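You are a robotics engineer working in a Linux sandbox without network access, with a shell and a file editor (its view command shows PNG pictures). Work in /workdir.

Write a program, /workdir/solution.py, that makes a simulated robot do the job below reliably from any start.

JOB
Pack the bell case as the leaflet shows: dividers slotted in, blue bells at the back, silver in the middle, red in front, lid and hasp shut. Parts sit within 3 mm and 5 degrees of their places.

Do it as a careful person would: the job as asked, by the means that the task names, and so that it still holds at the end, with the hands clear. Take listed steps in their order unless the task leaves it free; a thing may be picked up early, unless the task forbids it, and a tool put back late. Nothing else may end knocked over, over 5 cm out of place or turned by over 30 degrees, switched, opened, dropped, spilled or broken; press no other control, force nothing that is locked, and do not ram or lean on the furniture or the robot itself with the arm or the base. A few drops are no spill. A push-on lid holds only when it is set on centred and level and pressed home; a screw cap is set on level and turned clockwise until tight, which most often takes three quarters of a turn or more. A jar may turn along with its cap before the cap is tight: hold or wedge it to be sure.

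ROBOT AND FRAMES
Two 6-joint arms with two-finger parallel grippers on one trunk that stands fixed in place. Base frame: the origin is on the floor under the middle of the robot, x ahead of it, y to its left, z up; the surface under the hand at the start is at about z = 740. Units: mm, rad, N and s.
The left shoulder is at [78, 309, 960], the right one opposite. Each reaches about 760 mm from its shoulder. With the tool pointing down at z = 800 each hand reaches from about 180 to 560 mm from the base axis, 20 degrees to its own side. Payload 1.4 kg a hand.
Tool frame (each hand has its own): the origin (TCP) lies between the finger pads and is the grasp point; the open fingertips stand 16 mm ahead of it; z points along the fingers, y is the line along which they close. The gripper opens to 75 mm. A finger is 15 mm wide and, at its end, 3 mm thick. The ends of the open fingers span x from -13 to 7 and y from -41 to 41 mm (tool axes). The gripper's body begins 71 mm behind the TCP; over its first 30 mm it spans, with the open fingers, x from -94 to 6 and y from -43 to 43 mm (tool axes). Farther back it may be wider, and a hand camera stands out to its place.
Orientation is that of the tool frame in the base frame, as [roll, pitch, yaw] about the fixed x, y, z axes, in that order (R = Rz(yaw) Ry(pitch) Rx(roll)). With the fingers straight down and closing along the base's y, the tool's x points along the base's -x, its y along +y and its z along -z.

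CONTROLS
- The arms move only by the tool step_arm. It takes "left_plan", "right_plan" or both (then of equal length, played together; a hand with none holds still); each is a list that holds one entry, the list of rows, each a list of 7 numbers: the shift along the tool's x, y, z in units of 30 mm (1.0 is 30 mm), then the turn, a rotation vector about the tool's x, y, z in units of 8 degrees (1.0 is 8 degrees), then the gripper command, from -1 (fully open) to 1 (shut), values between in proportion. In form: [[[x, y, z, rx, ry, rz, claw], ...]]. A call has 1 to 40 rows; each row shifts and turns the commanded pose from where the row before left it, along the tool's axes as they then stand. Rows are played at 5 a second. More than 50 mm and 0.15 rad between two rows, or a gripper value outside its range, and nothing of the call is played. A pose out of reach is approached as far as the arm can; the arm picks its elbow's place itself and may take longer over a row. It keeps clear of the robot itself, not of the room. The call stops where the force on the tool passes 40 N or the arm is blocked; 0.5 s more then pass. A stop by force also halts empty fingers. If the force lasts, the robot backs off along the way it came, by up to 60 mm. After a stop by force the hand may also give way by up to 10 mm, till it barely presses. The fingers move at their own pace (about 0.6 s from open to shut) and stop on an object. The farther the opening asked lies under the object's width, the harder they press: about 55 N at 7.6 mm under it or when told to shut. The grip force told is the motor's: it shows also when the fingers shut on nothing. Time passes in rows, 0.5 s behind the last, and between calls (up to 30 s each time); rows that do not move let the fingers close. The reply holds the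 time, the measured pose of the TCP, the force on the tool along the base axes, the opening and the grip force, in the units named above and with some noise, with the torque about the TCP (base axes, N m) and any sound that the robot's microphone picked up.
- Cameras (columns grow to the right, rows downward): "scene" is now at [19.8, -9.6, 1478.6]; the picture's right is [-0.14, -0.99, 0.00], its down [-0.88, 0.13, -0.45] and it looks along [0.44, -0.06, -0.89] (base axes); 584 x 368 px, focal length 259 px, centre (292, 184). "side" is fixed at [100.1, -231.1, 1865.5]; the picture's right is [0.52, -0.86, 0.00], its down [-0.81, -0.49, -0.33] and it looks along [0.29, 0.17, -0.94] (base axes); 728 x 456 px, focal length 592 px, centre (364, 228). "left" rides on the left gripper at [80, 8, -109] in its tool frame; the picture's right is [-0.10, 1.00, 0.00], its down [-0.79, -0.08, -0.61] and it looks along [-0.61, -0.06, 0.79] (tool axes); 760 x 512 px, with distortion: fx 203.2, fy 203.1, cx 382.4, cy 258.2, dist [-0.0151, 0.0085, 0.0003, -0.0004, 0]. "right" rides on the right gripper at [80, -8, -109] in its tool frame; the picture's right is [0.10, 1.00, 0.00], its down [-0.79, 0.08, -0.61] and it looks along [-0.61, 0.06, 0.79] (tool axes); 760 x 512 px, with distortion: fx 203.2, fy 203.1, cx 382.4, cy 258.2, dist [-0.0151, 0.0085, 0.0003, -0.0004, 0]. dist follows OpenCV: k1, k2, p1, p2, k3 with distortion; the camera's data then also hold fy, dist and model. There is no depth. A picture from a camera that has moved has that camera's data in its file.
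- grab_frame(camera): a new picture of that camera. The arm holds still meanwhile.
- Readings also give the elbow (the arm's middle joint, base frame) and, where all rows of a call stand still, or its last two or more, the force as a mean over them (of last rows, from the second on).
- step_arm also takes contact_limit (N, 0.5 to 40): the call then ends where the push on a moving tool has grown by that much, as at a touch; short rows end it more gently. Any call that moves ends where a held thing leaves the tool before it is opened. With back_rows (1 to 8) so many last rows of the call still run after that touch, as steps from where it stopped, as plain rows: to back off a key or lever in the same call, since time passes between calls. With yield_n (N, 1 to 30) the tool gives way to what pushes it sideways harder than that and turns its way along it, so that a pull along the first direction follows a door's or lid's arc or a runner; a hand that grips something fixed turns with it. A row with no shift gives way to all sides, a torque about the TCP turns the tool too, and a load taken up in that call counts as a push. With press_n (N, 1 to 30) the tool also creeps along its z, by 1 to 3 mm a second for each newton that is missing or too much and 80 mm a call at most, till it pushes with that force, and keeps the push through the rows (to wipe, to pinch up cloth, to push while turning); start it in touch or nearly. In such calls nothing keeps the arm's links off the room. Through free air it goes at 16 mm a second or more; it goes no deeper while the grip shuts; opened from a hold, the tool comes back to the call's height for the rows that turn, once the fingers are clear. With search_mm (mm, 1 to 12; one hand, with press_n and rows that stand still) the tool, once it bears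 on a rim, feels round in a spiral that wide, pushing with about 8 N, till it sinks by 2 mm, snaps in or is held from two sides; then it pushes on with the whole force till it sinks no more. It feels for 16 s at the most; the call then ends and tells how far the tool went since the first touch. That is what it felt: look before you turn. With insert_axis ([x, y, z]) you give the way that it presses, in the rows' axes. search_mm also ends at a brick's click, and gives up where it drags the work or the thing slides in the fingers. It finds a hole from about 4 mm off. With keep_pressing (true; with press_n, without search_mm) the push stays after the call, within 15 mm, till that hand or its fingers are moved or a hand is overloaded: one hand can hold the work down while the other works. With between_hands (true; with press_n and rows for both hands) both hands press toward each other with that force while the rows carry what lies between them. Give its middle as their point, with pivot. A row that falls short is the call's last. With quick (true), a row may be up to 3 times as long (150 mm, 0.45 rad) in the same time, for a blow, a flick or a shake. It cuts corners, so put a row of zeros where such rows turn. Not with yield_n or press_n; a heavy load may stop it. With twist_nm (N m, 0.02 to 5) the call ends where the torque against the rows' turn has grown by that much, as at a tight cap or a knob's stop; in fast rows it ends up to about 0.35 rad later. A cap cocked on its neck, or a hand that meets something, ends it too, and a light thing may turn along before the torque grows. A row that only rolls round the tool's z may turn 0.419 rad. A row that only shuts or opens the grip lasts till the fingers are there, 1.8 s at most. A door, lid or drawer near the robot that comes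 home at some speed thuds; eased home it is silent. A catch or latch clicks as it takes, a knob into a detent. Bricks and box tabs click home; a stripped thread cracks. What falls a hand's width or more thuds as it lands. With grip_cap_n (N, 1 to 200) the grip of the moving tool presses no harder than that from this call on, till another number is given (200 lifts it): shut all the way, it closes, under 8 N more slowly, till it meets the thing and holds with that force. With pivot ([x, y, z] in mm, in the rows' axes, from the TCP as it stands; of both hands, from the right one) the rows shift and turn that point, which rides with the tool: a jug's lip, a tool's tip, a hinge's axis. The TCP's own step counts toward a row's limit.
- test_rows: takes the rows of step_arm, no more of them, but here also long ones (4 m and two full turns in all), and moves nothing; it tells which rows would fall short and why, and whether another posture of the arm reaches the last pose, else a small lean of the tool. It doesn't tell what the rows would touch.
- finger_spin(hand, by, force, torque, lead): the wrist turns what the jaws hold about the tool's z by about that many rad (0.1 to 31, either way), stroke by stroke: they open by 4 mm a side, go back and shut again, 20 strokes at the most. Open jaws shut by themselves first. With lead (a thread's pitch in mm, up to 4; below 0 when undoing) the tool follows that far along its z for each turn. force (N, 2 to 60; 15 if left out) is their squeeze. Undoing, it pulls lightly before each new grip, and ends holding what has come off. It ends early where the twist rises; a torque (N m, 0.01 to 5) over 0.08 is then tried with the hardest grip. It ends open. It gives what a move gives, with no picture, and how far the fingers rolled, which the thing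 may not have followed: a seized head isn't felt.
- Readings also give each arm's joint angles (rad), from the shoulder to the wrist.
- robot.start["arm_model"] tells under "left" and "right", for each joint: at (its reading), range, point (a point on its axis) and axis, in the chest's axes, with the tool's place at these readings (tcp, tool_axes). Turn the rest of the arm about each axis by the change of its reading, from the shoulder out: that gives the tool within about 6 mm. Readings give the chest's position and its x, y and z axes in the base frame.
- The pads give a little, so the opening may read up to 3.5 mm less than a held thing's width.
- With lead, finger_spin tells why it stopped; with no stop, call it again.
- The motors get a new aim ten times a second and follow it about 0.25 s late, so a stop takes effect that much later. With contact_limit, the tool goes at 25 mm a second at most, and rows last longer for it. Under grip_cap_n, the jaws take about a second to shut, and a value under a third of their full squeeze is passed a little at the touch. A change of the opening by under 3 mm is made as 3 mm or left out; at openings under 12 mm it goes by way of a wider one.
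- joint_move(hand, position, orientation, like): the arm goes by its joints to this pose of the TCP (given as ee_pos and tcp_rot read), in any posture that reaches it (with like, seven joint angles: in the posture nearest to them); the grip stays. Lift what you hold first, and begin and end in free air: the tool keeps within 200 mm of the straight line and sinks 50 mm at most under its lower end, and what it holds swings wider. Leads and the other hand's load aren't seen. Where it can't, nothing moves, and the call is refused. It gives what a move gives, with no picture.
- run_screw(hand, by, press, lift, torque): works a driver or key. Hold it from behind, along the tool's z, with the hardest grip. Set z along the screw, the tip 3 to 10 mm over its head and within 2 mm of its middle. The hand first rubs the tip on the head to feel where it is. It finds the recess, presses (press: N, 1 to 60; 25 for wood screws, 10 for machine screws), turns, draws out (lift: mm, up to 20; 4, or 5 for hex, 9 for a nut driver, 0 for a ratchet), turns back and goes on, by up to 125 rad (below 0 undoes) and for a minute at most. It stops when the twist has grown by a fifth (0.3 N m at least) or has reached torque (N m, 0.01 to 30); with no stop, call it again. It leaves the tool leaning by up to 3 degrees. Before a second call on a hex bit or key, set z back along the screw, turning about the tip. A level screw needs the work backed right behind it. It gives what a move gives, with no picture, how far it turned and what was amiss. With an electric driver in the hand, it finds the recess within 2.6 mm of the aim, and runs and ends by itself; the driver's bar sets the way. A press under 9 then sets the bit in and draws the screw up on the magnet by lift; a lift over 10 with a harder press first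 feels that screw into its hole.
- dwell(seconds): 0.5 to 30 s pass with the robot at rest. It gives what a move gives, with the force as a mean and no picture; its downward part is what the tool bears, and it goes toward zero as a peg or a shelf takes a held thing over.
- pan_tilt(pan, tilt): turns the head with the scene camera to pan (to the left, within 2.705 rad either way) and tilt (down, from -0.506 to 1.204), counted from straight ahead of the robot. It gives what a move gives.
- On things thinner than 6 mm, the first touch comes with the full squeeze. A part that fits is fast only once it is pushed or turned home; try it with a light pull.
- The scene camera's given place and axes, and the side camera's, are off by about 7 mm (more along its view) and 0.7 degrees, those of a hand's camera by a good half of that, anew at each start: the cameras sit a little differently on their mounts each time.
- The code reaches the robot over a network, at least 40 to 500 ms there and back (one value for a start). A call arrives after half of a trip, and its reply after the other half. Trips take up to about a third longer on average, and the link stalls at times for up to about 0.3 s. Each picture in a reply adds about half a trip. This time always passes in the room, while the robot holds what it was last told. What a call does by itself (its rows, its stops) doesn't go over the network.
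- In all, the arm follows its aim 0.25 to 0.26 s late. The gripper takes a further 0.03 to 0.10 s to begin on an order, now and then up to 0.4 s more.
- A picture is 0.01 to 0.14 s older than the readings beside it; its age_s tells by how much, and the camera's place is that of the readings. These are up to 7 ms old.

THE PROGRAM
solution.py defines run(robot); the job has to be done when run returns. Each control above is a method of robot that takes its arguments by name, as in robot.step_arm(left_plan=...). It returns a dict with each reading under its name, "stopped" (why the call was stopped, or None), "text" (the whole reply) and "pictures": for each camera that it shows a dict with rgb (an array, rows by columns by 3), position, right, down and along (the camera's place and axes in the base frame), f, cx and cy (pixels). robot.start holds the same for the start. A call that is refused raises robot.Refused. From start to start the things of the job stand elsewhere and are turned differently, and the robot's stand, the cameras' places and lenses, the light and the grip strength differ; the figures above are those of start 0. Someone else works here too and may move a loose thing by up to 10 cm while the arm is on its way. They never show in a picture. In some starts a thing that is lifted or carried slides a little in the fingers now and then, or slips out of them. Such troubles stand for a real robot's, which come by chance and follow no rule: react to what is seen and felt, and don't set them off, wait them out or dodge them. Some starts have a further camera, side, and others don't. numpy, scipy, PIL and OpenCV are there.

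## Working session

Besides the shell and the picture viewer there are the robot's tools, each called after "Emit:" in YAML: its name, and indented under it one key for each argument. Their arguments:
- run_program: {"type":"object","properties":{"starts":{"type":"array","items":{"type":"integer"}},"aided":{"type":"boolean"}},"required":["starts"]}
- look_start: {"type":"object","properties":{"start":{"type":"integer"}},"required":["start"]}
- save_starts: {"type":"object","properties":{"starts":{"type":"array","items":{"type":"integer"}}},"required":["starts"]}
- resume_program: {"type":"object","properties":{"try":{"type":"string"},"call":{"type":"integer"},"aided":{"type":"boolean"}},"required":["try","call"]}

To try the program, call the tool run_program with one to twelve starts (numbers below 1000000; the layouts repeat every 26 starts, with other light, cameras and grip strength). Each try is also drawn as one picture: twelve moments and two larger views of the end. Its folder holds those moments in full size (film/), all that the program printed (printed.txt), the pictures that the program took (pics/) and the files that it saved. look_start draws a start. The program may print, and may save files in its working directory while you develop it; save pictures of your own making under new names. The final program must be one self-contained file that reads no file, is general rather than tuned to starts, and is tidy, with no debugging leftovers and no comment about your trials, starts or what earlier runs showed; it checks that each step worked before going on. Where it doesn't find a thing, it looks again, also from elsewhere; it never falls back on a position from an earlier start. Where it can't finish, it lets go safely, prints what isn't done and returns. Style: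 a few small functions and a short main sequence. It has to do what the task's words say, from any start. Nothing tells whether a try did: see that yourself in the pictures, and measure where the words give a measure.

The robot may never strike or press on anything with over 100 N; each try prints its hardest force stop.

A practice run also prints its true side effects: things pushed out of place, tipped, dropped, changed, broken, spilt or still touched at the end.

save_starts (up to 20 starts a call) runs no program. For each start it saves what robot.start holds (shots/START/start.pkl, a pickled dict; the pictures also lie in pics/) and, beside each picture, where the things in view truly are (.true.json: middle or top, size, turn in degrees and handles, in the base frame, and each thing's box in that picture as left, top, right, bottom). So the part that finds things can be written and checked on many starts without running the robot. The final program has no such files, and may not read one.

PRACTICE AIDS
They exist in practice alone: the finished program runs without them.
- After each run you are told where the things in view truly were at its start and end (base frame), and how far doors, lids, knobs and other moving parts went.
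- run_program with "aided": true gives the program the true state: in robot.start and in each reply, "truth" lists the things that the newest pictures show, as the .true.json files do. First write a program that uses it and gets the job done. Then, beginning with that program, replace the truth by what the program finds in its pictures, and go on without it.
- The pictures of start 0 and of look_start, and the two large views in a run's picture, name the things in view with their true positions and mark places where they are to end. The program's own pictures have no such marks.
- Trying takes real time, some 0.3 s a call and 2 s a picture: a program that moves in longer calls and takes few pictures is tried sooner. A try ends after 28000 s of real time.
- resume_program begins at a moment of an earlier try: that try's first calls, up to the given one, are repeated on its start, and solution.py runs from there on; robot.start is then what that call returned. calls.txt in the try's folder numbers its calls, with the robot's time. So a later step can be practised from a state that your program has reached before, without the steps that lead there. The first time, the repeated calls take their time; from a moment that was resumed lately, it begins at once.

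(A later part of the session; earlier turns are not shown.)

```bash
cd /workdir && wc -l src/*.py && cat src/60_job.py
```

```text
   87 src/10_geometry.py
  148 src/20_shapes.py
  170 src/30_vision.py
  163 src/40_arm.py
  219 src/50_table.py
  497 src/60_job.py
 1284 total
# ---------------------------------------------------------------- looking

ANY_POSE = np.array([4, 4, 4, 7, 7, 0])


def note(*words):
    pass


def park(table, arm):
    goal = tool((240, 480 * arm.side, 960), 0, 0)
    if norm(arm.pose[:3, 3] - goal[:3, 3]) > 40:
        table.travel(arm, goal)


def survey(table):
    """Finds the three things with the head camera, from other directions if need be."""
    missing = [table.case, table.rack, table.tray]
    for pan, tilt in ((0.1, 1.08), (0.45, 1.0), (-0.35, 1.0), (0.1, 0.85)):
        table.robot.pan_tilt(pan=pan, tilt=tilt)
        view = View(table.robot.grab_frame(camera='scene')['pictures']['scene'])
        missing = [thing for thing in missing if not table.spot(view, thing)]
        if not missing:
            return
    raise Trouble(f'the {missing[0].name} was not found')


def calibrate(table, arm):
    """Finds where the hand's camera truly sits, from the open fingers in its picture, and its tint."""
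    spread, found = np.array([3, 3, 5, 0.5, 0.5, 0.5]), []
    for heading in (20, 50, -10):
        table.travel(arm, tool((340, 400 * arm.side, 910), heading * arm.side, 5))
        view, edges = arm.view(), finger_edges(arm.gap, arm.side)
        view.pose = np.eye(4)
        x, match = fit(view, lambda _: (edges, []), lambda x: twist(x * spread) @ inv(arm.told_mount), 6, [])
        found.append((match, *x))
        note('calibrate', match, x * spread)
        if match > 0.78:
            break
    arm.mount = arm.told_mount @ inv(twist(max(found)[1:] * spread))
    arm.tint = np.median(blueness(view.image[:200, 200:560]))


def rise_over(table, arm, place, heading, height, tilts):
    """Takes a hand to about a height over a place, in the first way that has room."""
    poses = [place @ tool((x, y, height), heading + turn, tilt) for y, turn, x, tilt in
             product((0, 40 * arm.side), (0, -25 * arm.side), (-60, -30, -90, 0, -140, -200), tilts)]
    points = hand_points(arm.gap)
    poses.sort(key=lambda pose: norm((pose - place)[:2, 3]) > 120)
    table.travel(arm, max(poses, key=lambda pose: min(table.room(arm, [pose], points), 12)))


def overlook(table, arm, thing, heading=0):
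    """Looks at a thing from well above its front."""
    rise_over(table, arm, thing.pose, heading, 220 if thing is table.tray else 170, (25, 10, 40))
    return table.look(arm, thing)


def peer(table, arm, point, heading=0):
    """Looks steeply down on a point."""
    rise_over(table, arm, flat(point[0] + 50, point[1], 0, TABLE), heading, 150, (0, 15, 30))
    return arm.view()


def find_bells(table, expected=None):
    """Finds the bells that stand on or by the tray; if some are expected there, only those count."""
    arm, tray = table.right, table.tray
    table.parts = [part for part in table.parts if part.holder is not tray]
    for heading in (0, 35, -30):
        view = overlook(table, arm, tray, heading)
        blocks = placed(arm.pose, hand_boxes(arm.gap)) + placed(table.case.pose, [box((-90, -99, 0), (90, 99, 99))])
        stands = [table.ground(x, y) for x, y, _ in apply(tray.pose, grid(0, 0, 200, 200, 20))]
        for score, pose in search_bells(view, stands, 20, blocks):
            bell = Part(bell_colour(view, pose, arm.tint), tray, inv(tray.pose) @ pose)
            note('bell', bell.kind, score, bell.local[:2, 3])
            if (score > 0.38 and bell.kind in table.missing() and nearest(bell, tray.parts()) > 36
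                    and (expected is None or nearest(bell, [old for old in expected if old.kind == bell.kind]) < 5)):
                table.parts.append(bell)
        if len(tray.parts()) == (9 if expected is None else len(expected)):
            return


def nearest(bell, others):
    """The distance between a bell's middle and that of the nearest of the other bells."""
    return min([norm(apply(bell.pose - other.pose, BELL_MIDDLE)) for other in others if other.is_bell], default=np.inf)


def find_stray(table):
    """Looks closely, from where it was lost on, for a missing bell in any pose."""
    start = table.tray.pose[:3, 3] if table.lost_at is None else table.lost_at
    points = sorted(apply(table.tray.pose, grid(0, 150, 75, 450, 150)), key=lambda point: norm(point - start))
    for point in [start] + points:
        arm = table.left if point[1] > 130 else table.right
        park(table, table.other(arm))
        view, found = peer(table, arm, point), []
        for tilt, turn, step in ((0, 360, 20), (12, 45, 20), (100, 10, 40)):
            stands = [table.ground(x, y, tilt > 45) @ tipped(heading, tilt)
                      for x, y, _ in grid(*point[:2], 120, 120, step) for heading in range(0, 360, turn)]
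            for score, pose in search_bells(view, stands, step, table.blocks(arm)):
                bell = Part('bell', table.top, up(-TABLE) @ pose)
                if score > 0.25 and table.admits(bell):
                    found.append((score + table.measure(view, arm, bell, ANY_POSE), bell))
                    note('stray', score, found[-1][0] - score, apply(bell.pose, BELL_MIDDLE), bell.lean)
        for merit, bell in sorted(found, key=lambda find: -find[0])[:3]:
            if merit > 0.62 and confirm(table, arm, bell):
                table.parts.append(bell)
                return
    raise Trouble(f'a {table.missing()[0]} bell was not found')


def confirm(table, arm, bell):
    """Measures what may be a missing bell from more sides; tells whether it is one."""
    matches = []
    for heading, doubt in ((50, 1), (-50, 0.7), (0, 0.4)):
        view = peer(table, arm, apply(bell.pose, BELL_MIDDLE), heading)
        matches.append(table.measure(view, arm, bell, doubt * ANY_POSE))
        if np.mean(matches) < 0.2:
            break
    bell.kind = bell_colour(view, bell.pose, arm.tint)
    note('confirm', bell.kind, np.array(matches) * 100, apply(bell.pose, BELL_MIDDLE), bell.lean, table.admits(bell))
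    if bell.lean < 6:
        bell.local = up(-TABLE) @ table.ground(*apply(bell.pose, BELL_MIDDLE)[:2])
    return np.mean(matches) > 0.33 and bell.kind in table.missing() and table.admits(bell)


# ---------------------------------------------------------------- packing

def grasp_pose(part, heading, tilt):
    """The hand in the frame of a part that it holds; from the side, it takes a bell with the fingertips."""
    return tool((0, 0, part.grip_height), heading, tilt) @ up(-11 if abs(tilt) > 45 else 0)


def best_heading(table, arm, part, place, tilt, *without):
    """How well, and with which heading, a hand can hold a part at a place and above it."""
    def merit(heading):
        low = place @ grasp_pose(part, heading, tilt)
        poses = [low, up(part.lift / 2) @ low, up(part.lift) @ low]
        novelty = [norm(apply(pose, points) - apply(barred, points), axis=1).max() - 30
                   for pose in poses for barred in arm.barred]
        return (min(table.room(arm, poses, points, part, *without), 14, *novelty)
                - 0.02 * abs(arm.solve(low)[5]) - 30 * abs(low[2, 1]))

    points = np.minimum(hand_points(part.opening), (np.inf, np.inf, 2 if abs(tilt) > 45 else 16))
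    return max((merit(heading), heading) for heading in (range(-180, 180, 12) if part.is_bell else (0, 180)))


def plan(table, arm, part, start, goal):
    """The merit, heading and tilt of the best grasp that suits a part both at the start and at the goal."""
    options = []
    for tilt in (24, 32, 40) if part.is_bell else (5, 15, 25, 35, 42):
        (here, heading), (there, _) = (best_heading(table, arm, part, place, tilt) for place in (start, goal))
        options.append((min(here, there) - (0.15 if part.is_bell else 0.03) * (tilt - 22), heading, tilt))
    return max(options)


def choose(table, kind, place):
    """Plans the next move toward a place: arm, part, heading and tilt. The part learns where it is bound."""
    goal, loose = table.case.pose @ place, [part for part in table.parts if part.kind == kind and not part.packed]
    loose = [part for part in loose if part.holder is not table.tray] or loose
    moves = []
    for arm in [table.right, table.left] if loose[0].is_bell else [table.left]:
        moves += [(*plan(table, arm, part, part.pose, goal), arm, part, (table.case, place)) for part in loose]
        merit, heading, tilt, arm, part, bound = max(moves, key=lambda move: move[0])
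        note('plan', arm.name, merit, heading, tilt)
        if merit > 6:
            break
    if merit < 4 and part.is_bell:
        spot = free_spot(table, part, [(table.left, 40)])[1]
        first = plan(table, table.right, part, part.pose, spot)
        if min(first[0], plan(table, table.left, part, spot, goal)[0]) > merit + 2:
            (merit, heading, tilt), arm, bound = first, table.right, (table.tray, inv(table.tray.pose) @ spot)
    part.bound = bound
    return arm, part, heading, tilt


def free_spot(table, bell, holds, lying=False):
    """The merit and pose of the best free place on or right of the tray, for holds given as (arm, tilt)."""
    def distance(spot, parts):
        return min([norm((part.pose - spot)[:2] @ (*BELL_MIDDLE, 1)) for part in parts], default=np.inf)

    def merit(spot):
        return (min(best_heading(table, arm, bell, spot, tilt)[0] for arm, tilt in holds)
                - max(0, 170 - distance(spot, [part for part in others if part.lean > 25])) / 15)

    others, radius = [part for part in table.parts if part is not bell], 55 if lying else 27
    points = [point for point in grid(0, -90, 90, 180, 30, 0) if abs(np.abs(point).max() - 118) > radius]
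    spots = [table.ground(x, y) @ stance for x, y, _ in apply(table.tray.pose, points)
             for stance in ([tipped(-110, 100), tipped(90, 100)] if lying else [np.eye(4)])]
    return max(((merit(spot), spot) for spot in spots if distance(spot, others) > radius + 27), key=lambda pair: pair[0])


def pick(table, arm, part, heading, tilt):
    holder, grasp, askew = part.holder, grasp_pose(part, heading, tilt), part.lean > 1
    park(table, table.other(arm))
    arm.opening = part.opening
    table.travel(arm, up(part.lift) @ part.pose @ grasp)
    spread = (3, 3, 3, 3, 3, 0) if askew else (3, 3, 0, 0, 0, 0) if part.is_bell else (3, 0.5, 0, 0, 0, 0.3)
    if table.measure(table.look(arm, holder), arm, part, spread) < 0.25:
        table.lose(part)
        raise Trouble(f'a {part.kind} part is not where it was')
    arm.go(up(34) @ part.pose @ grasp, 12)
    if part.is_bell:
        table.measure(arm.view(), arm, part, (1.5, 1.5, 1.5, 2 * askew, 2 * askew, 0))
    else:
        table.measure(table.look(arm, holder), arm, part, (1, 0.5, 0, 0, 0, 0.3))
    if abs(tilt) > 45:
        arm.settle(up(5) @ part.pose @ grasp)
        arm.move(up(-1) @ part.pose @ grasp, 3, touching=True)
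    else:
        arm.settle(part.pose @ grasp)
    arm.grip(0)
    note('grip', arm.gap, untwist(inv(grasp) @ inv(part.pose) @ arm.pose))
    shift = untwist(inv(arm.pose) @ part.pose @ grasp)
    part.local = twist(shift * (1, 0, 1, 0, 1, 0)) @ inv(grasp_pose(part, 0, tilt))
    part.holder, part.tilt, arm.load = arm, tilt, part
    if not arm.holds():
        raise Trouble(f'the fingers missed a {part.kind} part')
    arm.go(up(part.lift) @ arm.pose, 10)


def set_aside(table, arm):
    """Sets the held bell on a free spot.

    Held from the side, it is left on its rim to rock upright, or else laid down so that it is easier to take.
    """
    bell, sideways = arm.load, abs(arm.load.tilt) > 45
    tilt = bell.tilt - 15 * np.sign(bell.tilt) * sideways
    merit, spot = free_spot(table, bell, [(arm, tilt)])
    if sideways and (merit < 4 or abs(tilt) > 70):
        tilt = bell.tilt
        merit, spot = free_spot(table, bell, [(arm, tilt), (table.right, -75)], lying=True)
    hand = spot @ grasp_pose(bell, best_heading(table, arm, bell, spot, tilt)[1], tilt)
    note('aside', merit, tilt, apply(inv(table.tray.pose), spot[:3, 3]))
    table.travel(arm, up(bell.lift) @ hand)
    arm.go(up(12) @ hand, 10)
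    arm.move(up(-2) @ hand, 3, touching=True)
    arm.load = None
    table.lose(bell)
    arm.grip(bell.opening + 8)
    arm.go(up(10) @ hand @ up(-30), 8)
    arm.go(up(bell.lift) @ arm.pose, 12)


def stand_up(table, bell):
    """Takes a toppled bell, by its skirt if the handle is out of reach, or first a bell that is in the way."""
    others = [part for part in table.parts if part.is_bell and not part.packed and part.lean < 25]
    for bell.grip_height, without in product((HANDLE, SKIRT), ([], others)):
        grasps = [(*best_heading(table, arm, bell, bell.pose, tilt, *without), tilt, arm)
                  for arm in table.arms for tilt in (0, 30, -30, *range(55, 136, 10), *range(-105, -54, 10))]
        merit, heading, tilt, arm = max(grasps, key=lambda g: min(g[0], 6) - 0.05 * abs(g[2]) - 2.5 * g[3].side)
        note('stand', arm.name, merit, heading, tilt, bell.grip_height, len(without))
        if merit > -2:
            break
    else:
        raise Trouble(f'a {bell.kind} bell lies where no hand can take it')
    if without:
        points = apply(bell.pose @ grasp_pose(bell, heading, tilt), hand_points(bell.opening))
        bell, arm = min(others, key=lambda part: clearance(points, [part.hull()])), table.right
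        _, heading, tilt = plan(table, arm, bell, bell.pose, bell.pose)
    pick(table, arm, bell, heading, tilt)
    set_aside(table, arm)


def gather(table):
    """Finds the bells that are missing, and stands up those that have toppled."""
    for _ in range(16):
        toppled = [part for part in table.parts if part.lean > 25]
        if table.missing():
            find_stray(table)
        elif toppled:
            stand_up(table, toppled[0])
        else:
            return
    raise Trouble('a bell does not stand up')


def hover(table, arm, hand, height):
    """Brings the held part to a height above its place, and corrects that until the picture agrees."""
    part = arm.load
    for _ in range(3):
        arm.settle(hand(height), part.local[:3, 3])
        table.look(arm, part.bound[0])
        error = (hand(height) @ part.local - part.pose)[:3, 3]
        note('hover', error)
        if norm(error[:2]) < 1:
            return


def slot_in(table, arm, hand):
    """Lowers a divider between its ribs, anew if it meets their tops, and presses it home."""
    def press(stages, enough):
        for height, sway in stages:
            arm.move(hand(height), 4, touching=True)
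            if sway:
                arm.follow([hand(height, sway * np.cos(angle), sway * np.sin(angle)) for angle in np.arange(0, 7, 0.7)]
                           + [hand(height)], touching=True)
            left = (arm.pose - hand(0))[2, 3]
            note('down', height, untwist(inv(hand(0) @ arm.load.local) @ arm.load.pose))
            if left < enough or left - height > 27:
                break
        return left

    for _ in range(3):
        hover(table, arm, hand, 55)
        if press([(32, 0), (27, 3), (22, 5)], 37) < 37:
            break
        arm.move(hand(57), 6, touching=True)
    else:
        raise Trouble('a divider does not find its slots')
    left = press([(15, 0), (-3, 0), (-10, 3), (-18, 6)], 1.2)
    arm.move(arm.pose, touching=True)
    if left > 12:
        raise Trouble('a divider sticks in its slots')


def put(table, arm):
    """Sets the held part down where it is bound; tells whether it is packed."""
    def hand(height, along=0, across=0):
        return holder.pose @ place @ flat(0, 0, heading, height) @ flat(along, across) @ inv(part.local)

    part, (holder, place) = arm.load, arm.load.bound
    heading = best_heading(table, arm, part, holder.pose @ place, part.tilt)[1]
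    table.travel(arm, hand(part.lift))
    view = table.look(arm, holder)
    table.measure(view, arm, part, (2, 0.3, 2, 0.3, 2, 0) if part.is_bell else (1, 0.3, 1.5, 0.2, 1.5, 0.2))
    arm.go(hand(55), 10)
    if part.is_bell:
        table.measure(table.look(arm, holder), arm, part, (1, 0.3, 1, 0.3, 1, 0))
        arm.settle(hand(46), part.local[:3, 3], 2)
        arm.go(hand(9, arm.shortfall), 10)
        hover(table, arm, lambda height: hand(height, arm.shortfall), 3.5)
    else:
        slot_in(table, arm, hand)
    expected = inv(holder.pose @ place) @ part.pose
    part.local, part.holder, arm.load = place, holder, None
    arm.grip(24)
    arm.go(up(part.lift) @ arm.pose, 12)
    if not part.is_bell:
        table.travel(arm, part.pose @ flat(0, 70) @ inv(part.pose) @ arm.pose)
    if table.measure(table.look(arm, holder), arm, part, (1.5, 1.5, 0, 0, 0, 0) if part.is_bell else (0, 0, 2, 0, 0, 0)) < 0.25:
        table.lose(part)
        raise Trouble(f'a {part.kind} part is not where it was put')
    error = untwist(inv(place) @ part.local)
    if part.is_bell and holder is table.case:
        short = apply(flat(0, 0, -heading), expected[:3, 3] - error[:3])[0]
        arm.shortfall += 0.4 * (np.clip(short, -0.5, 3.5) - arm.shortfall)
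    note('put', part.kind, error, arm.shortfall)
    part.packed = holder is table.case and norm(error[:3]) < (2.1 if part.is_bell else 3)
    if part.packed:
        part.local = part.local if part.is_bell else place
    return part.packed


def pack(table, kind, place):
    for _ in range(4):
        if not any(arm.load for arm in table.arms):
            gather(table)
            pick(table, *choose(table, kind, place))
        if put(table, table.left if table.left.load else table.right):
            return
    raise Trouble(f'a {kind} part does not sit in its place')


# ---------------------------------------------------------------- closing

def close_lid(table):
    """Pinches the hasp and eases the lid down along its arc."""
    def hand(angle):
        return table.case.pose @ tool(apply(hasp_pose(angle, 80), (0, 0, -36)), 0, tilt + (60 - tilt) * angle / 100) @ up(-4)

    arm = table.left
    park(table, table.right)
    overlook(table, arm, table.case)
    for tilt in (28, 24, 20, 16):
        if arm.reaches([frame((-8, 0, 0)) @ hand(angle) for angle in (30, -2)]):
            break
    arm.opening = 50
    table.travel(arm, hand(table.lid) @ up(-70))
    arm.go(hand(table.lid), 10)
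    arm.grip(0, 10)
    if 22 < arm.gap < 29:
        arc = np.r_[np.arange(table.lid - 1, 10, -3), 10:-1.9:-0.6]
        arm.follow([hand(angle) for angle in arc], touching=True)
        table.lid = min(arc, key=lambda angle: norm(hand(angle)[:3, 3] - arm.pose[:3, 3]))
    note('lid', tilt, table.lid, arm.gap, str('thud' in table.robot._last['text']), table.robot._last['left_force'])
    shut = table.lid < 3 and 22 < arm.gap < 29
    arm.grip(50)
    arm.go(arm.pose @ up(-50))
    if not shut:
        raise Trouble('the lid did not shut')
    table.lid, table.case.bare = 0.0, shut_case_shape()


def measure_hasp(table, arm):
    def pose_at(x, start):
        return table.case.pose @ frame(x[1:]) @ hasp_pose(0, start + 7 * x[0])

    view, blocks = table.look(arm, table.case), placed(arm.pose, hand_boxes(arm.gap))
    fits = [(*fit(view, hasp_shape, lambda x: pose_at(x * (1, 0.4, 0.7, 0.7), start), 4, blocks, 30), start)
            for start in range(0, 101, 14)]
    x, match, start = max(fits, key=lambda found: found[1])
    table.hasp = start + 7 * x[0]
    note('hasp', table.hasp, match, x[1:], np.array([f[1] * 100 for f in fits]))
    if match < 0.3:
        raise Trouble('the hasp was not seen')


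def close_hasp(table):
    """Folds the hasp down with the side of a fingertip, and presses it until it is seen to be shut."""
    def hand(angle, deeper=0):
        tip = frame(apply(hasp_pose(0, angle), (deeper - 4, 0, -41)), (0, -lean, 0))
        return table.case.pose @ tip @ tool((0, 0, 0), -90 * arm.side, 10) @ up(-16)

    points = hand_points(0)
    for lean, arm in product((42, 36, 30, 24), table.arms):
        poses = [hand(115), hand(60, -15), hand(0, -10)]
        if (table.room(arm, poses, points[points[:, 2] < -30]) > 5
                and arm.reaches([frame((-8, 0, 0)) @ pose for pose in poses])):
            break
    note('push', lean, arm.name)
    park(table, table.other(arm))
    arm.opening = 0
    table.travel(arm, hand(115))
    for deeper in (8, 16, 28, 40, None):
        measure_hasp(table, arm)
        if table.hasp < 3 or not deeper:
            break
        arc = [hand(angle) for angle in np.arange(table.hasp + 20, 0, -7)]
        note('pushed', arm.follow(arc + [hand(0, depth) for depth in range(0, deeper + 1, 2)], touching=True),
             table.robot._last[arm.name + '_force'], apply(inv(table.case.pose) @ arm.pose, (0, 0, 16)))
        arm.follow([hand(0, depth) for depth in range(deeper, -12, -8)] + [hand(30, -15), hand(60, -15)], touching=True)
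    arm.go(up(30) @ hand(100))
    if table.hasp >= 3:
        raise Trouble('the hasp did not shut')


# ---------------------------------------------------------------- the job

def prepare(table):
    table.parts = [Part(kind, table.rack, flat(x, 0, 90, TRAY_FLOOR))
                   for kind, x in (('long', 60), ('long', 20), ('short', -20), ('short', -60))]
    survey(table)
    calibrate(table, table.right)
    find_bells(table)
    park(table, table.right)
    calibrate(table, table.left)
    overlook(table, table.left, table.rack)
    overlook(table, table.left, table.case)


def recover(table):
    """Takes the hands out of the way and finds everything anew."""
    for arm in table.arms:
        if arm.load and not arm.holds():
            table.lose(arm.load)
            arm.load = None
        if not arm.load:
            arm.grip(max(arm.opening, 26))
        if arm.pose[2, 3] < TABLE + 150:
            arm.go(up(TABLE + 160 - arm.pose[2, 3]) @ arm.pose, 12)
        park(table, arm)
    if table.lid > 90:
        survey(table)
    if table.missing() and table.tray.parts():
        find_bells(table, table.tray.parts())


def attempt(table, step, *details):
    for tries_left in (3, 2, 1, 0):
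        try:
            return step(table, *details)
        except Trouble as trouble:
            note('TROUBLE', trouble)
            print(table.robot.n, trouble, [arm.pose[:3, 3].round() for arm in table.arms])
            if not tries_left:
                raise
            recover(table)


def run(robot):
    table = Table(robot)
    for arm in table.arms:
        arm.go(tool((240, 480 * arm.side, 960), 0, 0))
    steps = [('long', flat(x, 0, 90, CASE_FLOOR)) for x in (26.25, -26.25)]
    steps += [('short', flat(0, y, 0, CASE_FLOOR)) for y in (-29.25, 29.25)]
    steps += [(colour, flat(x, y, 0, CASE_FLOOR)) for colour, x in (('blue', 52.5), ('silver', 0), ('red', -52.5))
              for y in (58.5, 0, -58.5)]
    try:
        attempt(table, prepare)
        for kind, place in steps:
            attempt(table, pack, kind, place)
        attempt(table, close_lid)
        attempt(table, close_hasp)
    except Trouble as trouble:
        print('not done:', trouble)
    for arm in table.arms:
        park(table, arm)
```

```bash
cd /workdir && cat src/40_arm.py src/50_table.py
```

```text
# ---------------------------------------------------------------- arms

JOINT_LOW = np.array([-148.0, -88, 38, -88, 2, -118])
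JOINT_HIGH = np.array([173.0, 118, 175, 88, 178, 118])
FULL_GAP = 75.0
BODY = [box((-200, -600, 0), (200, 600, 795)), box((-200, -600, 0), (175, 600, 854)), box((-40, -40, 0), (40, 40, 1500)),
        box((18, 258, 0), (102, 342, 995)), box((18, -342, 0), (102, -258, 995))]


def forward(side, joints):
    """Tool pose for six joint angles; side is 1 for the left arm and -1 for the right."""
    a, b, c, d, e, f = joints
    return (flat(60, 300 * side, -side * a, 960) @ frame((20, 0, 0), (0, b, 0)) @ frame((0, 0, 264), (0, c - 90, 0))
            @ frame((245, 0, 60), (0, d - 90, 0)) @ frame((0, 0, -74), (side * (e - 90), 0, 0))
            @ flat(0, 0, side * f) @ tool((-44, 0, -166.3), 0, 0))


def inverse(side, pose):
    """Joint angles for a tool pose; out of reach, the elbow comes out straight."""
    wrist = apply(pose, (-44, 0, -166.3)) - (60, 300 * side, 960)
    swing = np.degrees(np.arctan2(wrist[1], wrist[0]))
    hand = (flat(0, 0, -swing) @ pose @ tool((0, 0, 0), 0, 0))[:3, :3]
    pitch, roll, spin = Rotation.from_matrix(hand).as_euler('YXZ')
    out, high = np.hypot(*wrist[:2]) - 20 + 74 * np.sin(pitch), wrist[2] + 74 * np.cos(pitch)
    upper, fore = 264, np.hypot(245, 60)
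    bend = np.arccos(np.clip((out ** 2 + high ** 2 - upper ** 2 - fore ** 2) / (2 * upper * fore), -1, 1))
    shoulder = np.arctan2(out, high) - np.arctan2(fore * np.sin(bend), upper + fore * np.cos(bend))
    elbow = bend + np.arctan2(60, 245)
    return np.r_[-side * swing, np.degrees([shoulder, elbow, pitch - shoulder - elbow + np.pi,
                                            np.pi / 2 + side * roll, side * spin])]


def blend(side, start, end, shares):
    """Tool poses on the straight way between two, with heading and tilt changing evenly."""
    ends = [np.r_[pose[:3, 3], Rotation.from_matrix((pose @ tool((0, 0, 0), 0, 0))[:3, :3]).as_euler('ZYX', True)]
            for pose in (start, end)]
    for step in ends:
        swing = np.degrees(np.arctan2(step[1] - 300 * side, step[0] - 60))
        step[3] = swing + (step[3] - swing + 180) % 360 - 180
    steps = [ends[0] + (ends[1] - ends[0]) * share for share in shares]
    return [tool(step[:3], step[3], -step[4]) @ frame(turn=(-step[5], 0, 0)) for step in steps]


def hand_points(gap):
    """Points on the fingers, the gripper's body, its camera and the wrist."""
    fingers = [(x, s * (gap / 2 + y), z) for s in (1, -1) for x, y, z in
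               ((6, 3, 16), (-5, 3, 16), (6, 8, -12), (-40, 8, -12), (6, 24, -52), (-44, 25, -54), (-94, 26, -56))]
    body = list(product((6, -44, -94), (-43, 0, 43), (-71, -101)))
    camera = [(x, y, z) for x, z in ((63, -122), (97, -96), (111, -114), (77, -140)) for y in (-32, 0, 32)]
    return np.array(fingers + body + camera + list(product((-9, -79), (-35, 35), (-166, -200))))


class Arm:
    """Moves one hand in true coordinates, making up for joint offsets, sag and friction."""

    def __init__(self, robot, name, side):
        self.robot, self.name, self.side = robot, name, side
        self.offsets, self.fix = np.zeros(6), np.eye(4)
        self.sag, self.drag = np.zeros(6), np.array([0.17, 0.35, 0.22, 0.25, 0.25, 0.25])
        self.opening, self.load, self.shortfall, self.tint, self.barred = FULL_GAP, None, 1.5, 0, []
        self.read(robot.start)
        self.aim = self.joints
        self.told_mount = inv(forward(side, self.joints)) @ View(robot.start['pictures'][name]).pose
        self.mount = self.told_mount

    def read(self, reply):
        pose = frame(reply[self.name + '_ee_pos'])
        pose[:3, :3] = Rotation.from_euler('xyz', reply[self.name + '_tcp_rot']).as_matrix()
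        self.joints, self.gap = inverse(self.side, pose), reply[self.name + '_finger_gap']

    @property
    def pose(self):
        return self.fix @ forward(self.side, self.joints + self.offsets)

    def holds(self):
        return self.load and (7 < self.gap < self.load.opening - 10 if self.load.is_bell else 0.7 < self.gap < 4)

    def solve(self, pose):
        return inverse(self.side, inv(self.fix) @ pose) - self.offsets

    def slack(self, pose):
        """Degrees left to the nearest joint limit."""
        joints = self.solve(pose)
        return min((joints - JOINT_LOW).min(), (JOINT_HIGH - joints).min())

    def view(self):
        view = View(self.robot.grab_frame(camera=self.name)['pictures'][self.name])
        self.joints = inverse(self.side, view.pose @ inv(self.told_mount))
        view.pose = self.pose @ self.mount
        return view

    def steps(self, aims):
        """The tool's shifts and turns from each set of joint angles to the next."""
        poses = [forward(self.side, joints) for joints in aims]
        return [untwist(inv(one) @ other) for one, other in zip(poses, poses[1:])]

    def rows(self, steps):
        return {self.name + '_plan': [[[*map(float, step / (30, 30, 30, 8, 8, 8)), 1 - 2 * self.opening / FULL_GAP]
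                                       for step in steps]]}

    def reaches(self, poses):
        """Whether the robot would let the hand go through these poses."""
        rows = self.rows(self.steps([self.aim, *map(self.solve, poses)]))
        return 'fall short' not in self.robot.test_rows(**rows)['text']

    def play(self, steps, **options):
        """Sends shifts and turns of the commanded pose; returns why the arm stopped early, if it did."""
        for first in range(0, len(steps), 40):
            reply = self.robot.step_arm(**self.rows(steps[first:first + 40]), **options)
            self.read(reply)
            if reply['stopped'] or 'out of reach' in reply['text']:
                self.aim = self.joints + self.sag
                if 'out of reach' in reply['text']:
                    self.barred.append(self.pose)
                return reply['stopped'] or f'the {self.name} arm fell short'
        return None

    def grip(self, opening, force=200):
        self.opening = opening
        self.play([np.zeros(6)] * (3 if force == 200 else 6), grip_cap_n=force)

    def follow(self, poses, touching=False, **options):
        """Plays a path. Each joint is led by its friction; what is missed in free air is learnt."""
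        steps, last, way = [], self.joints, np.zeros(6)
        if min(self.slack(pose) for pose in poses) < -15:
            raise Trouble(f'out of reach for the {self.name} arm')
        for joints in map(self.solve, poses):
            way = np.clip(way + (joints - last) / 0.2, -1, 1)
            aim = joints + self.sag + way * self.drag
            step, = self.steps([self.aim, aim])
            steps += self.steps(np.linspace(self.aim, aim, 2 + int(max(norm(step[:3]) / 45, norm(step[3:]) / 7.7))))
            self.aim, last = aim, joints
        stopped = self.play(steps + [np.zeros(6)] * 2, **options)
        if not stopped and not touching:
            missed = np.clip(last - self.joints, -0.6, 0.6)
            self.sag = np.clip(self.sag + 0.5 * missed, -2.5, 2.5)
            self.drag = np.clip(self.drag + 0.05 * missed * way, 0.03, 0.8)
        return stopped

    def move(self, goal, step=25, **options):
        way = untwist(inv(self.pose) @ goal)
        count = int(np.ceil(max(norm(way[:3]) / step, norm(way[3:]) / 4.5, 1)))
        shares = 0.5 - 0.5 * np.cos(np.pi * np.arange(1, count + 1) / count)
        return self.follow(blend(self.side, self.pose, goal, shares), **options)

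    def go(self, goal, step=25):
        stopped = self.move(goal, step)
        if stopped:
            raise Trouble(stopped)

    def settle(self, goal, point=(0, 0, 0), within=0.8):
        """Nudges the command until a point that rides with the tool is where the goal pose has it."""
        for _ in range(9):
            error = apply(goal, point) - apply(self.pose, point)
            if norm(error * (1, 1, 0.5)) < within:
                return
            aim, count = forward(self.side, self.aim), int(norm(error) / 5) + 2
            self.aim = inverse(self.side, frame(0.75 * error) @ aim)
            stopped = self.play([np.r_[0.75 * error @ aim[:3, :3] / count, 0, 0, 0]] * count + [np.zeros(6)])
            if stopped:
                raise Trouble(stopped)


# ---------------------------------------------------------------- what stands on the table

class Part:
    """A divider or a bell; its pose counts from its holder, which is a thing or an arm."""

    def __init__(self, kind, holder, pose):
        self.kind, self.holder, self.local = kind, holder, pose
        self.is_bell = kind not in ('long', 'short')
        self.half = {'long': LONG, 'short': SHORT}.get(kind)
        self.solid = divider_shape(self.half) if self.half else (np.zeros((0, 4, 3)), BELL_BOXES)
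        self.extent = (21, 21, 84) if self.is_bell else (self.half, 2, DIVIDER_HEIGHT)
        self.grip_height, self.lift = (HANDLE, 96) if self.is_bell else (38, 62)
        self.tilt = self.bound = self.packed = None

    @property
    def pose(self):
        return self.holder.pose @ self.local

    @property
    def lean(self):
        return np.degrees(np.arccos(min(self.pose[2, 2], 1)))

    @property
    def opening(self):
        return 46 if self.grip_height == SKIRT else 26

    def shape(self, eye):
        return (bell_outline(eye), []) if self.is_bell else self.solid

    def hull(self):
        x, y, z = self.extent
        return box((-x, -y, 0), (x, y, z), self.pose)

    def corners(self):
        x, y, z = self.extent
        return np.array(list(product((-x, 0, x), (-y, y), (0, z / 2))))


class Thing:
    """The case, the rack or the tray."""

    def __init__(self, table, index, name, shape, marks, surround):
        self.table, self.name, self.slots = table, name, slice(12 + 3 * index, 15 + 3 * index)
        self.bare, self.marks, self.surround = shape, marks, surround

    @property
    def pose(self):
        return flat(*self.table.state[self.slots], TABLE)

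    def parts(self):
        return [part for part in self.table.parts if part.holder is self]

    def landmarks(self):
        """The parts that help to place the thing; packed bells do not, as they are checked against it."""
        return [part for part in self.parts() if not (part.is_bell and self is self.table.case)]

    def shape(self, eye):
        edges = [moved(part.local, part.shape(apply(inv(part.local), eye))[0]) for part in self.landmarks()]
        return (np.concatenate([self.bare[0]] + edges),
                self.bare[1] + [block for part in self.parts() if not part.is_bell
                                for block in placed(part.local, part.solid[1])])


class Table:
    """Keeps a Kalman estimate of both arms' joint offsets and of where the things stand."""

    def __init__(self, robot):
        def marks(half_x, half_y, z, limit=np.inf):
            points = ring(half_x, half_y, z, ANY, 20)[:, 0]
            return points[points[:, 0] < limit]

        self.robot, self.parts, self.lid, self.hasp = robot, [], 100.0, 80.0
        self.left, self.right = self.arms = Arm(robot, 'left', 1), Arm(robot, 'right', -1)
        self.state, self.cov = np.zeros(21), np.diag([1.5 ** 2] * 12 + [0.0] * 9)
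        self.top, self.lost_at = SimpleNamespace(pose=up(TABLE), bare=([], [])), None
        lid = lid_pose(self.lid)
        self.case = Thing(self, 0, 'case', case_shape(),
                          np.r_[marks(80, 88, 52), marks(80, 88, 8), marks(40, 55, 8),
                                apply(lid, np.r_[marks(80, 88, 4), marks(80, 88, 40)])],
                          np.r_[marks(100, 112, 0, 60), apply(lid, marks(100, 112, 45, 60))])
        self.rack = Thing(self, 1, 'rack', rack_shape(), marks(78, 88, 8), marks(98, 108, 8))
        self.tray = Thing(self, 2, 'tray', tray_shape(), marks(117.5, 117.5, 11),
                          np.r_[marks(103, 103, 11), marks(133, 133, 11)])

    def other(self, arm):
        return self.left if arm is self.right else self.right

    def lose(self, part):
        self.lost_at = apply(part.pose, BELL_MIDDLE)
        self.parts.remove(part)

    def missing(self):
        """The colours of the bells whose places are not known."""
        return list((Counter(COLOURS * 3) - Counter(part.kind for part in self.parts)).elements())

    def ground(self, x, y, lying=False):
        """The frame on which a bell would rest there; in the case, a lying one rests on the dividers."""
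        for thing, half, z in ((self.tray, 120, TRAY_FLOOR), (self.case, 90, CASE_FLOOR + lying * DIVIDER_HEIGHT)):
            if np.abs(apply(inv(thing.pose), (x, y, TABLE))).max() < half:
                return frame((x, y, TABLE + z))
        return frame((x, y, TABLE))

    def admits(self, bell):
        """Whether a bell could be there: above the ground and not within another."""
        axis = apply(bell.pose, [(0, 0, 10), BELL_MIDDLE, (0, 0, 75)])
        others = [block for part in self.parts for block in placed(part.pose, part.solid[1])]
        return (all(z > self.ground(x, y, bell.lean > 45)[2, 3] - 4 for x, y, z in axis)
                and clearance(axis[:2], others) > 3)

    def doubt(self, thing, mm, degrees):
        extra = np.zeros(21)
        extra[thing.slots] = mm ** 2, mm ** 2, degrees ** 2
        return np.diag(extra)

    def spot(self, view, thing):
        """Finds a thing anywhere in a picture of the head camera; tells whether it did."""
        def refine(place):
            x, match = fit(view, thing.shape, lambda x: flat(*(place + x * (12, 8, 3)), TABLE), 3, [])
            note('spot', thing.name, place + x * (12, 8, 3), match)
            return match, *(place + x * (12, 8, 3))

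        places = search_table(view, table_cues(view)[thing.name], thing.marks, thing.surround)
        match, *place = max(map(refine, places), default=[0])
        if match < 0.25:
            return False
        if norm((place - self.state[thing.slots]) / (30, 30, 5)) > 1:
            self.state[thing.slots] = place
            self.cov[thing.slots], self.cov[:, thing.slots] = 0, 0
        self.cov += self.doubt(thing, 9, 1.5)
        return True

    def blocks(self, arm, *without):
        """What hides things from a hand's camera."""
        boxes = [block for part in self.parts if part not in without for block in placed(part.pose, part.solid[1])]
        if self.case not in without:
            boxes += placed(self.case.pose, self.case.bare[1][:4]) + [self.lid_box()]
        return boxes + placed(arm.pose, hand_boxes(arm.gap))

    def lid_box(self):
        return box((-86, -95, 0), (86, 95, 48), self.case.pose @ lid_pose(self.lid))

    def look(self, arm, thing):
        """Fits a thing in a new picture of the hand's camera, and corrects the arm by it."""
        def in_tool(state):
            return inv(forward(arm.side, arm.joints + state[own])) @ flat(*state[thing.slots], TABLE)

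        view, own = arm.view(), slice(0, 6) if arm is self.left else slice(6, 12)
        if thing is self.top:
            return view
        guess, noise = in_tool(self.state), np.diag([0.8, 0.8, 0.8, 0.25, 0.25, 0.25]) ** 2
        slopes = np.stack([untwist(in_tool(self.state + 0.01 * e) @ inv(guess)) / 0.01 for e in np.eye(21)], 1)
        hand, blocks, found = arm.pose, self.blocks(arm, thing, *thing.landmarks()), []
        for mm, degrees, starts in ((2, 1, 150), (12, 5, 700)):
            spread = np.linalg.cholesky(slopes @ (self.cov + self.doubt(thing, mm, degrees)) @ slopes.T + 3 * noise)
            x, match = fit(view, thing.shape, lambda x: hand @ twist(spread @ x) @ guess, 6, blocks, starts)
            found.append((match, *spread @ x))
            if match > 0.55:
                break
        match, *error = max(found)
        surprise = error @ inv(slopes @ self.cov @ slopes.T + noise) @ error
        note('look', arm.name, thing.name, match, np.array(error), surprise)
        if match < 0.3:
            raise Trouble(f'the {thing.name} is not where it was')
        self.cov += self.doubt(thing, 20, 8) if surprise > 20 else self.doubt(thing, 0.2, 0.1)
        gain = self.cov @ slopes.T @ inv(slopes @ self.cov @ slopes.T + noise)
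        self.state, self.cov = self.state + gain @ error, self.cov - gain @ slopes @ self.cov
        self.left.offsets, self.right.offsets = self.state[:6], self.state[6:12]
        arm.fix = thing.pose @ inv(twist(error) @ guess) @ inv(forward(arm.side, arm.joints + arm.offsets))
        view.pose = arm.pose @ arm.mount
        return view

    def measure(self, view, arm, part, spread, starts=60):
        """Refines a part's pose along the axes that the spread allows; returns the match."""
        def change(x):
            return up(pivot) @ twist(axes @ x) @ up(-pivot)

        axes, pose = np.diag(spread)[:, np.array(spread) > 0], part.pose
        pivot = part.grip_height if part.holder is arm else BELL_MIDDLE[2]
        blocks = self.blocks(arm, part)
        if part.holder is not arm:
            blocks += placed(part.holder.pose, part.holder.bare[1])
        x, match = fit(view, part.shape, lambda x: pose @ change(x), axes.shape[1], blocks, starts)
        note('measure', part.kind, match, axes @ x)
        part.local = part.local @ change(x)
        return match

    def obstacles(self, *without):
        """What a hand has to keep clear of; the leaflet stands behind the tray."""
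        boxes = [self.lid_box(), box((-8, -14, -47), (2, 14, 2), self.case.pose @ hasp_pose(self.lid, self.hasp)),
                 box((-999, -999, 0), (999, 999, TABLE)), box((150, -260, 0), (300, 200, 330), self.tray.pose),
                 box((-120, -120, -50), (120, 120, TRAY_FLOOR), self.tray.pose)]
        boxes += [wall for thing in (self.case, self.rack, self.tray) for wall in placed(thing.pose, thing.bare[1][:4])]
        return boxes + BODY + [part.hull() for part in self.parts if part not in without and part.holder not in self.arms]

    def room(self, arm, poses, points, *without):
        """The least of the clearance in mm and the joints' slack in degrees over some poses."""
        return min(clearance(np.concatenate([apply(pose, points) for pose in poses]), self.obstacles(*without)),
                   min(map(arm.slack, poses)) + 2)

    def travel(self, arm, goal):
        """Takes a hand to the goal, drawing it back on the way as far as the lid and the rest require."""
        def room(route):
            stops = [arm.pose] + route
            return self.room(arm, [pose for a, b in zip(stops, stops[1:])
                                   for pose in blend(arm.side, a, b, np.linspace(0, 1, 12))], points)

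        points = hand_points(max(arm.gap, arm.opening))
        if arm.load:
            points = np.r_[points, apply(arm.load.local, arm.load.corners())]
        height = max(arm.pose[2, 3], goal[2, 3], TABLE + 150)
        routes = [[goal]] + [[frame((-back, 0, height - pose[2, 3])) @ pose for pose in (arm.pose, goal)] + [goal]
                             for back in (0, 40, 80, 120, 160)]
        enough = min(self.room(arm, [arm.pose, goal], points) - 2, 15)
        route = max(routes, key=lambda route: min(room(route), enough))
        note('travel', arm.name, len(route), room(route), enough)
        for pose in route:
            arm.go(pose)
```

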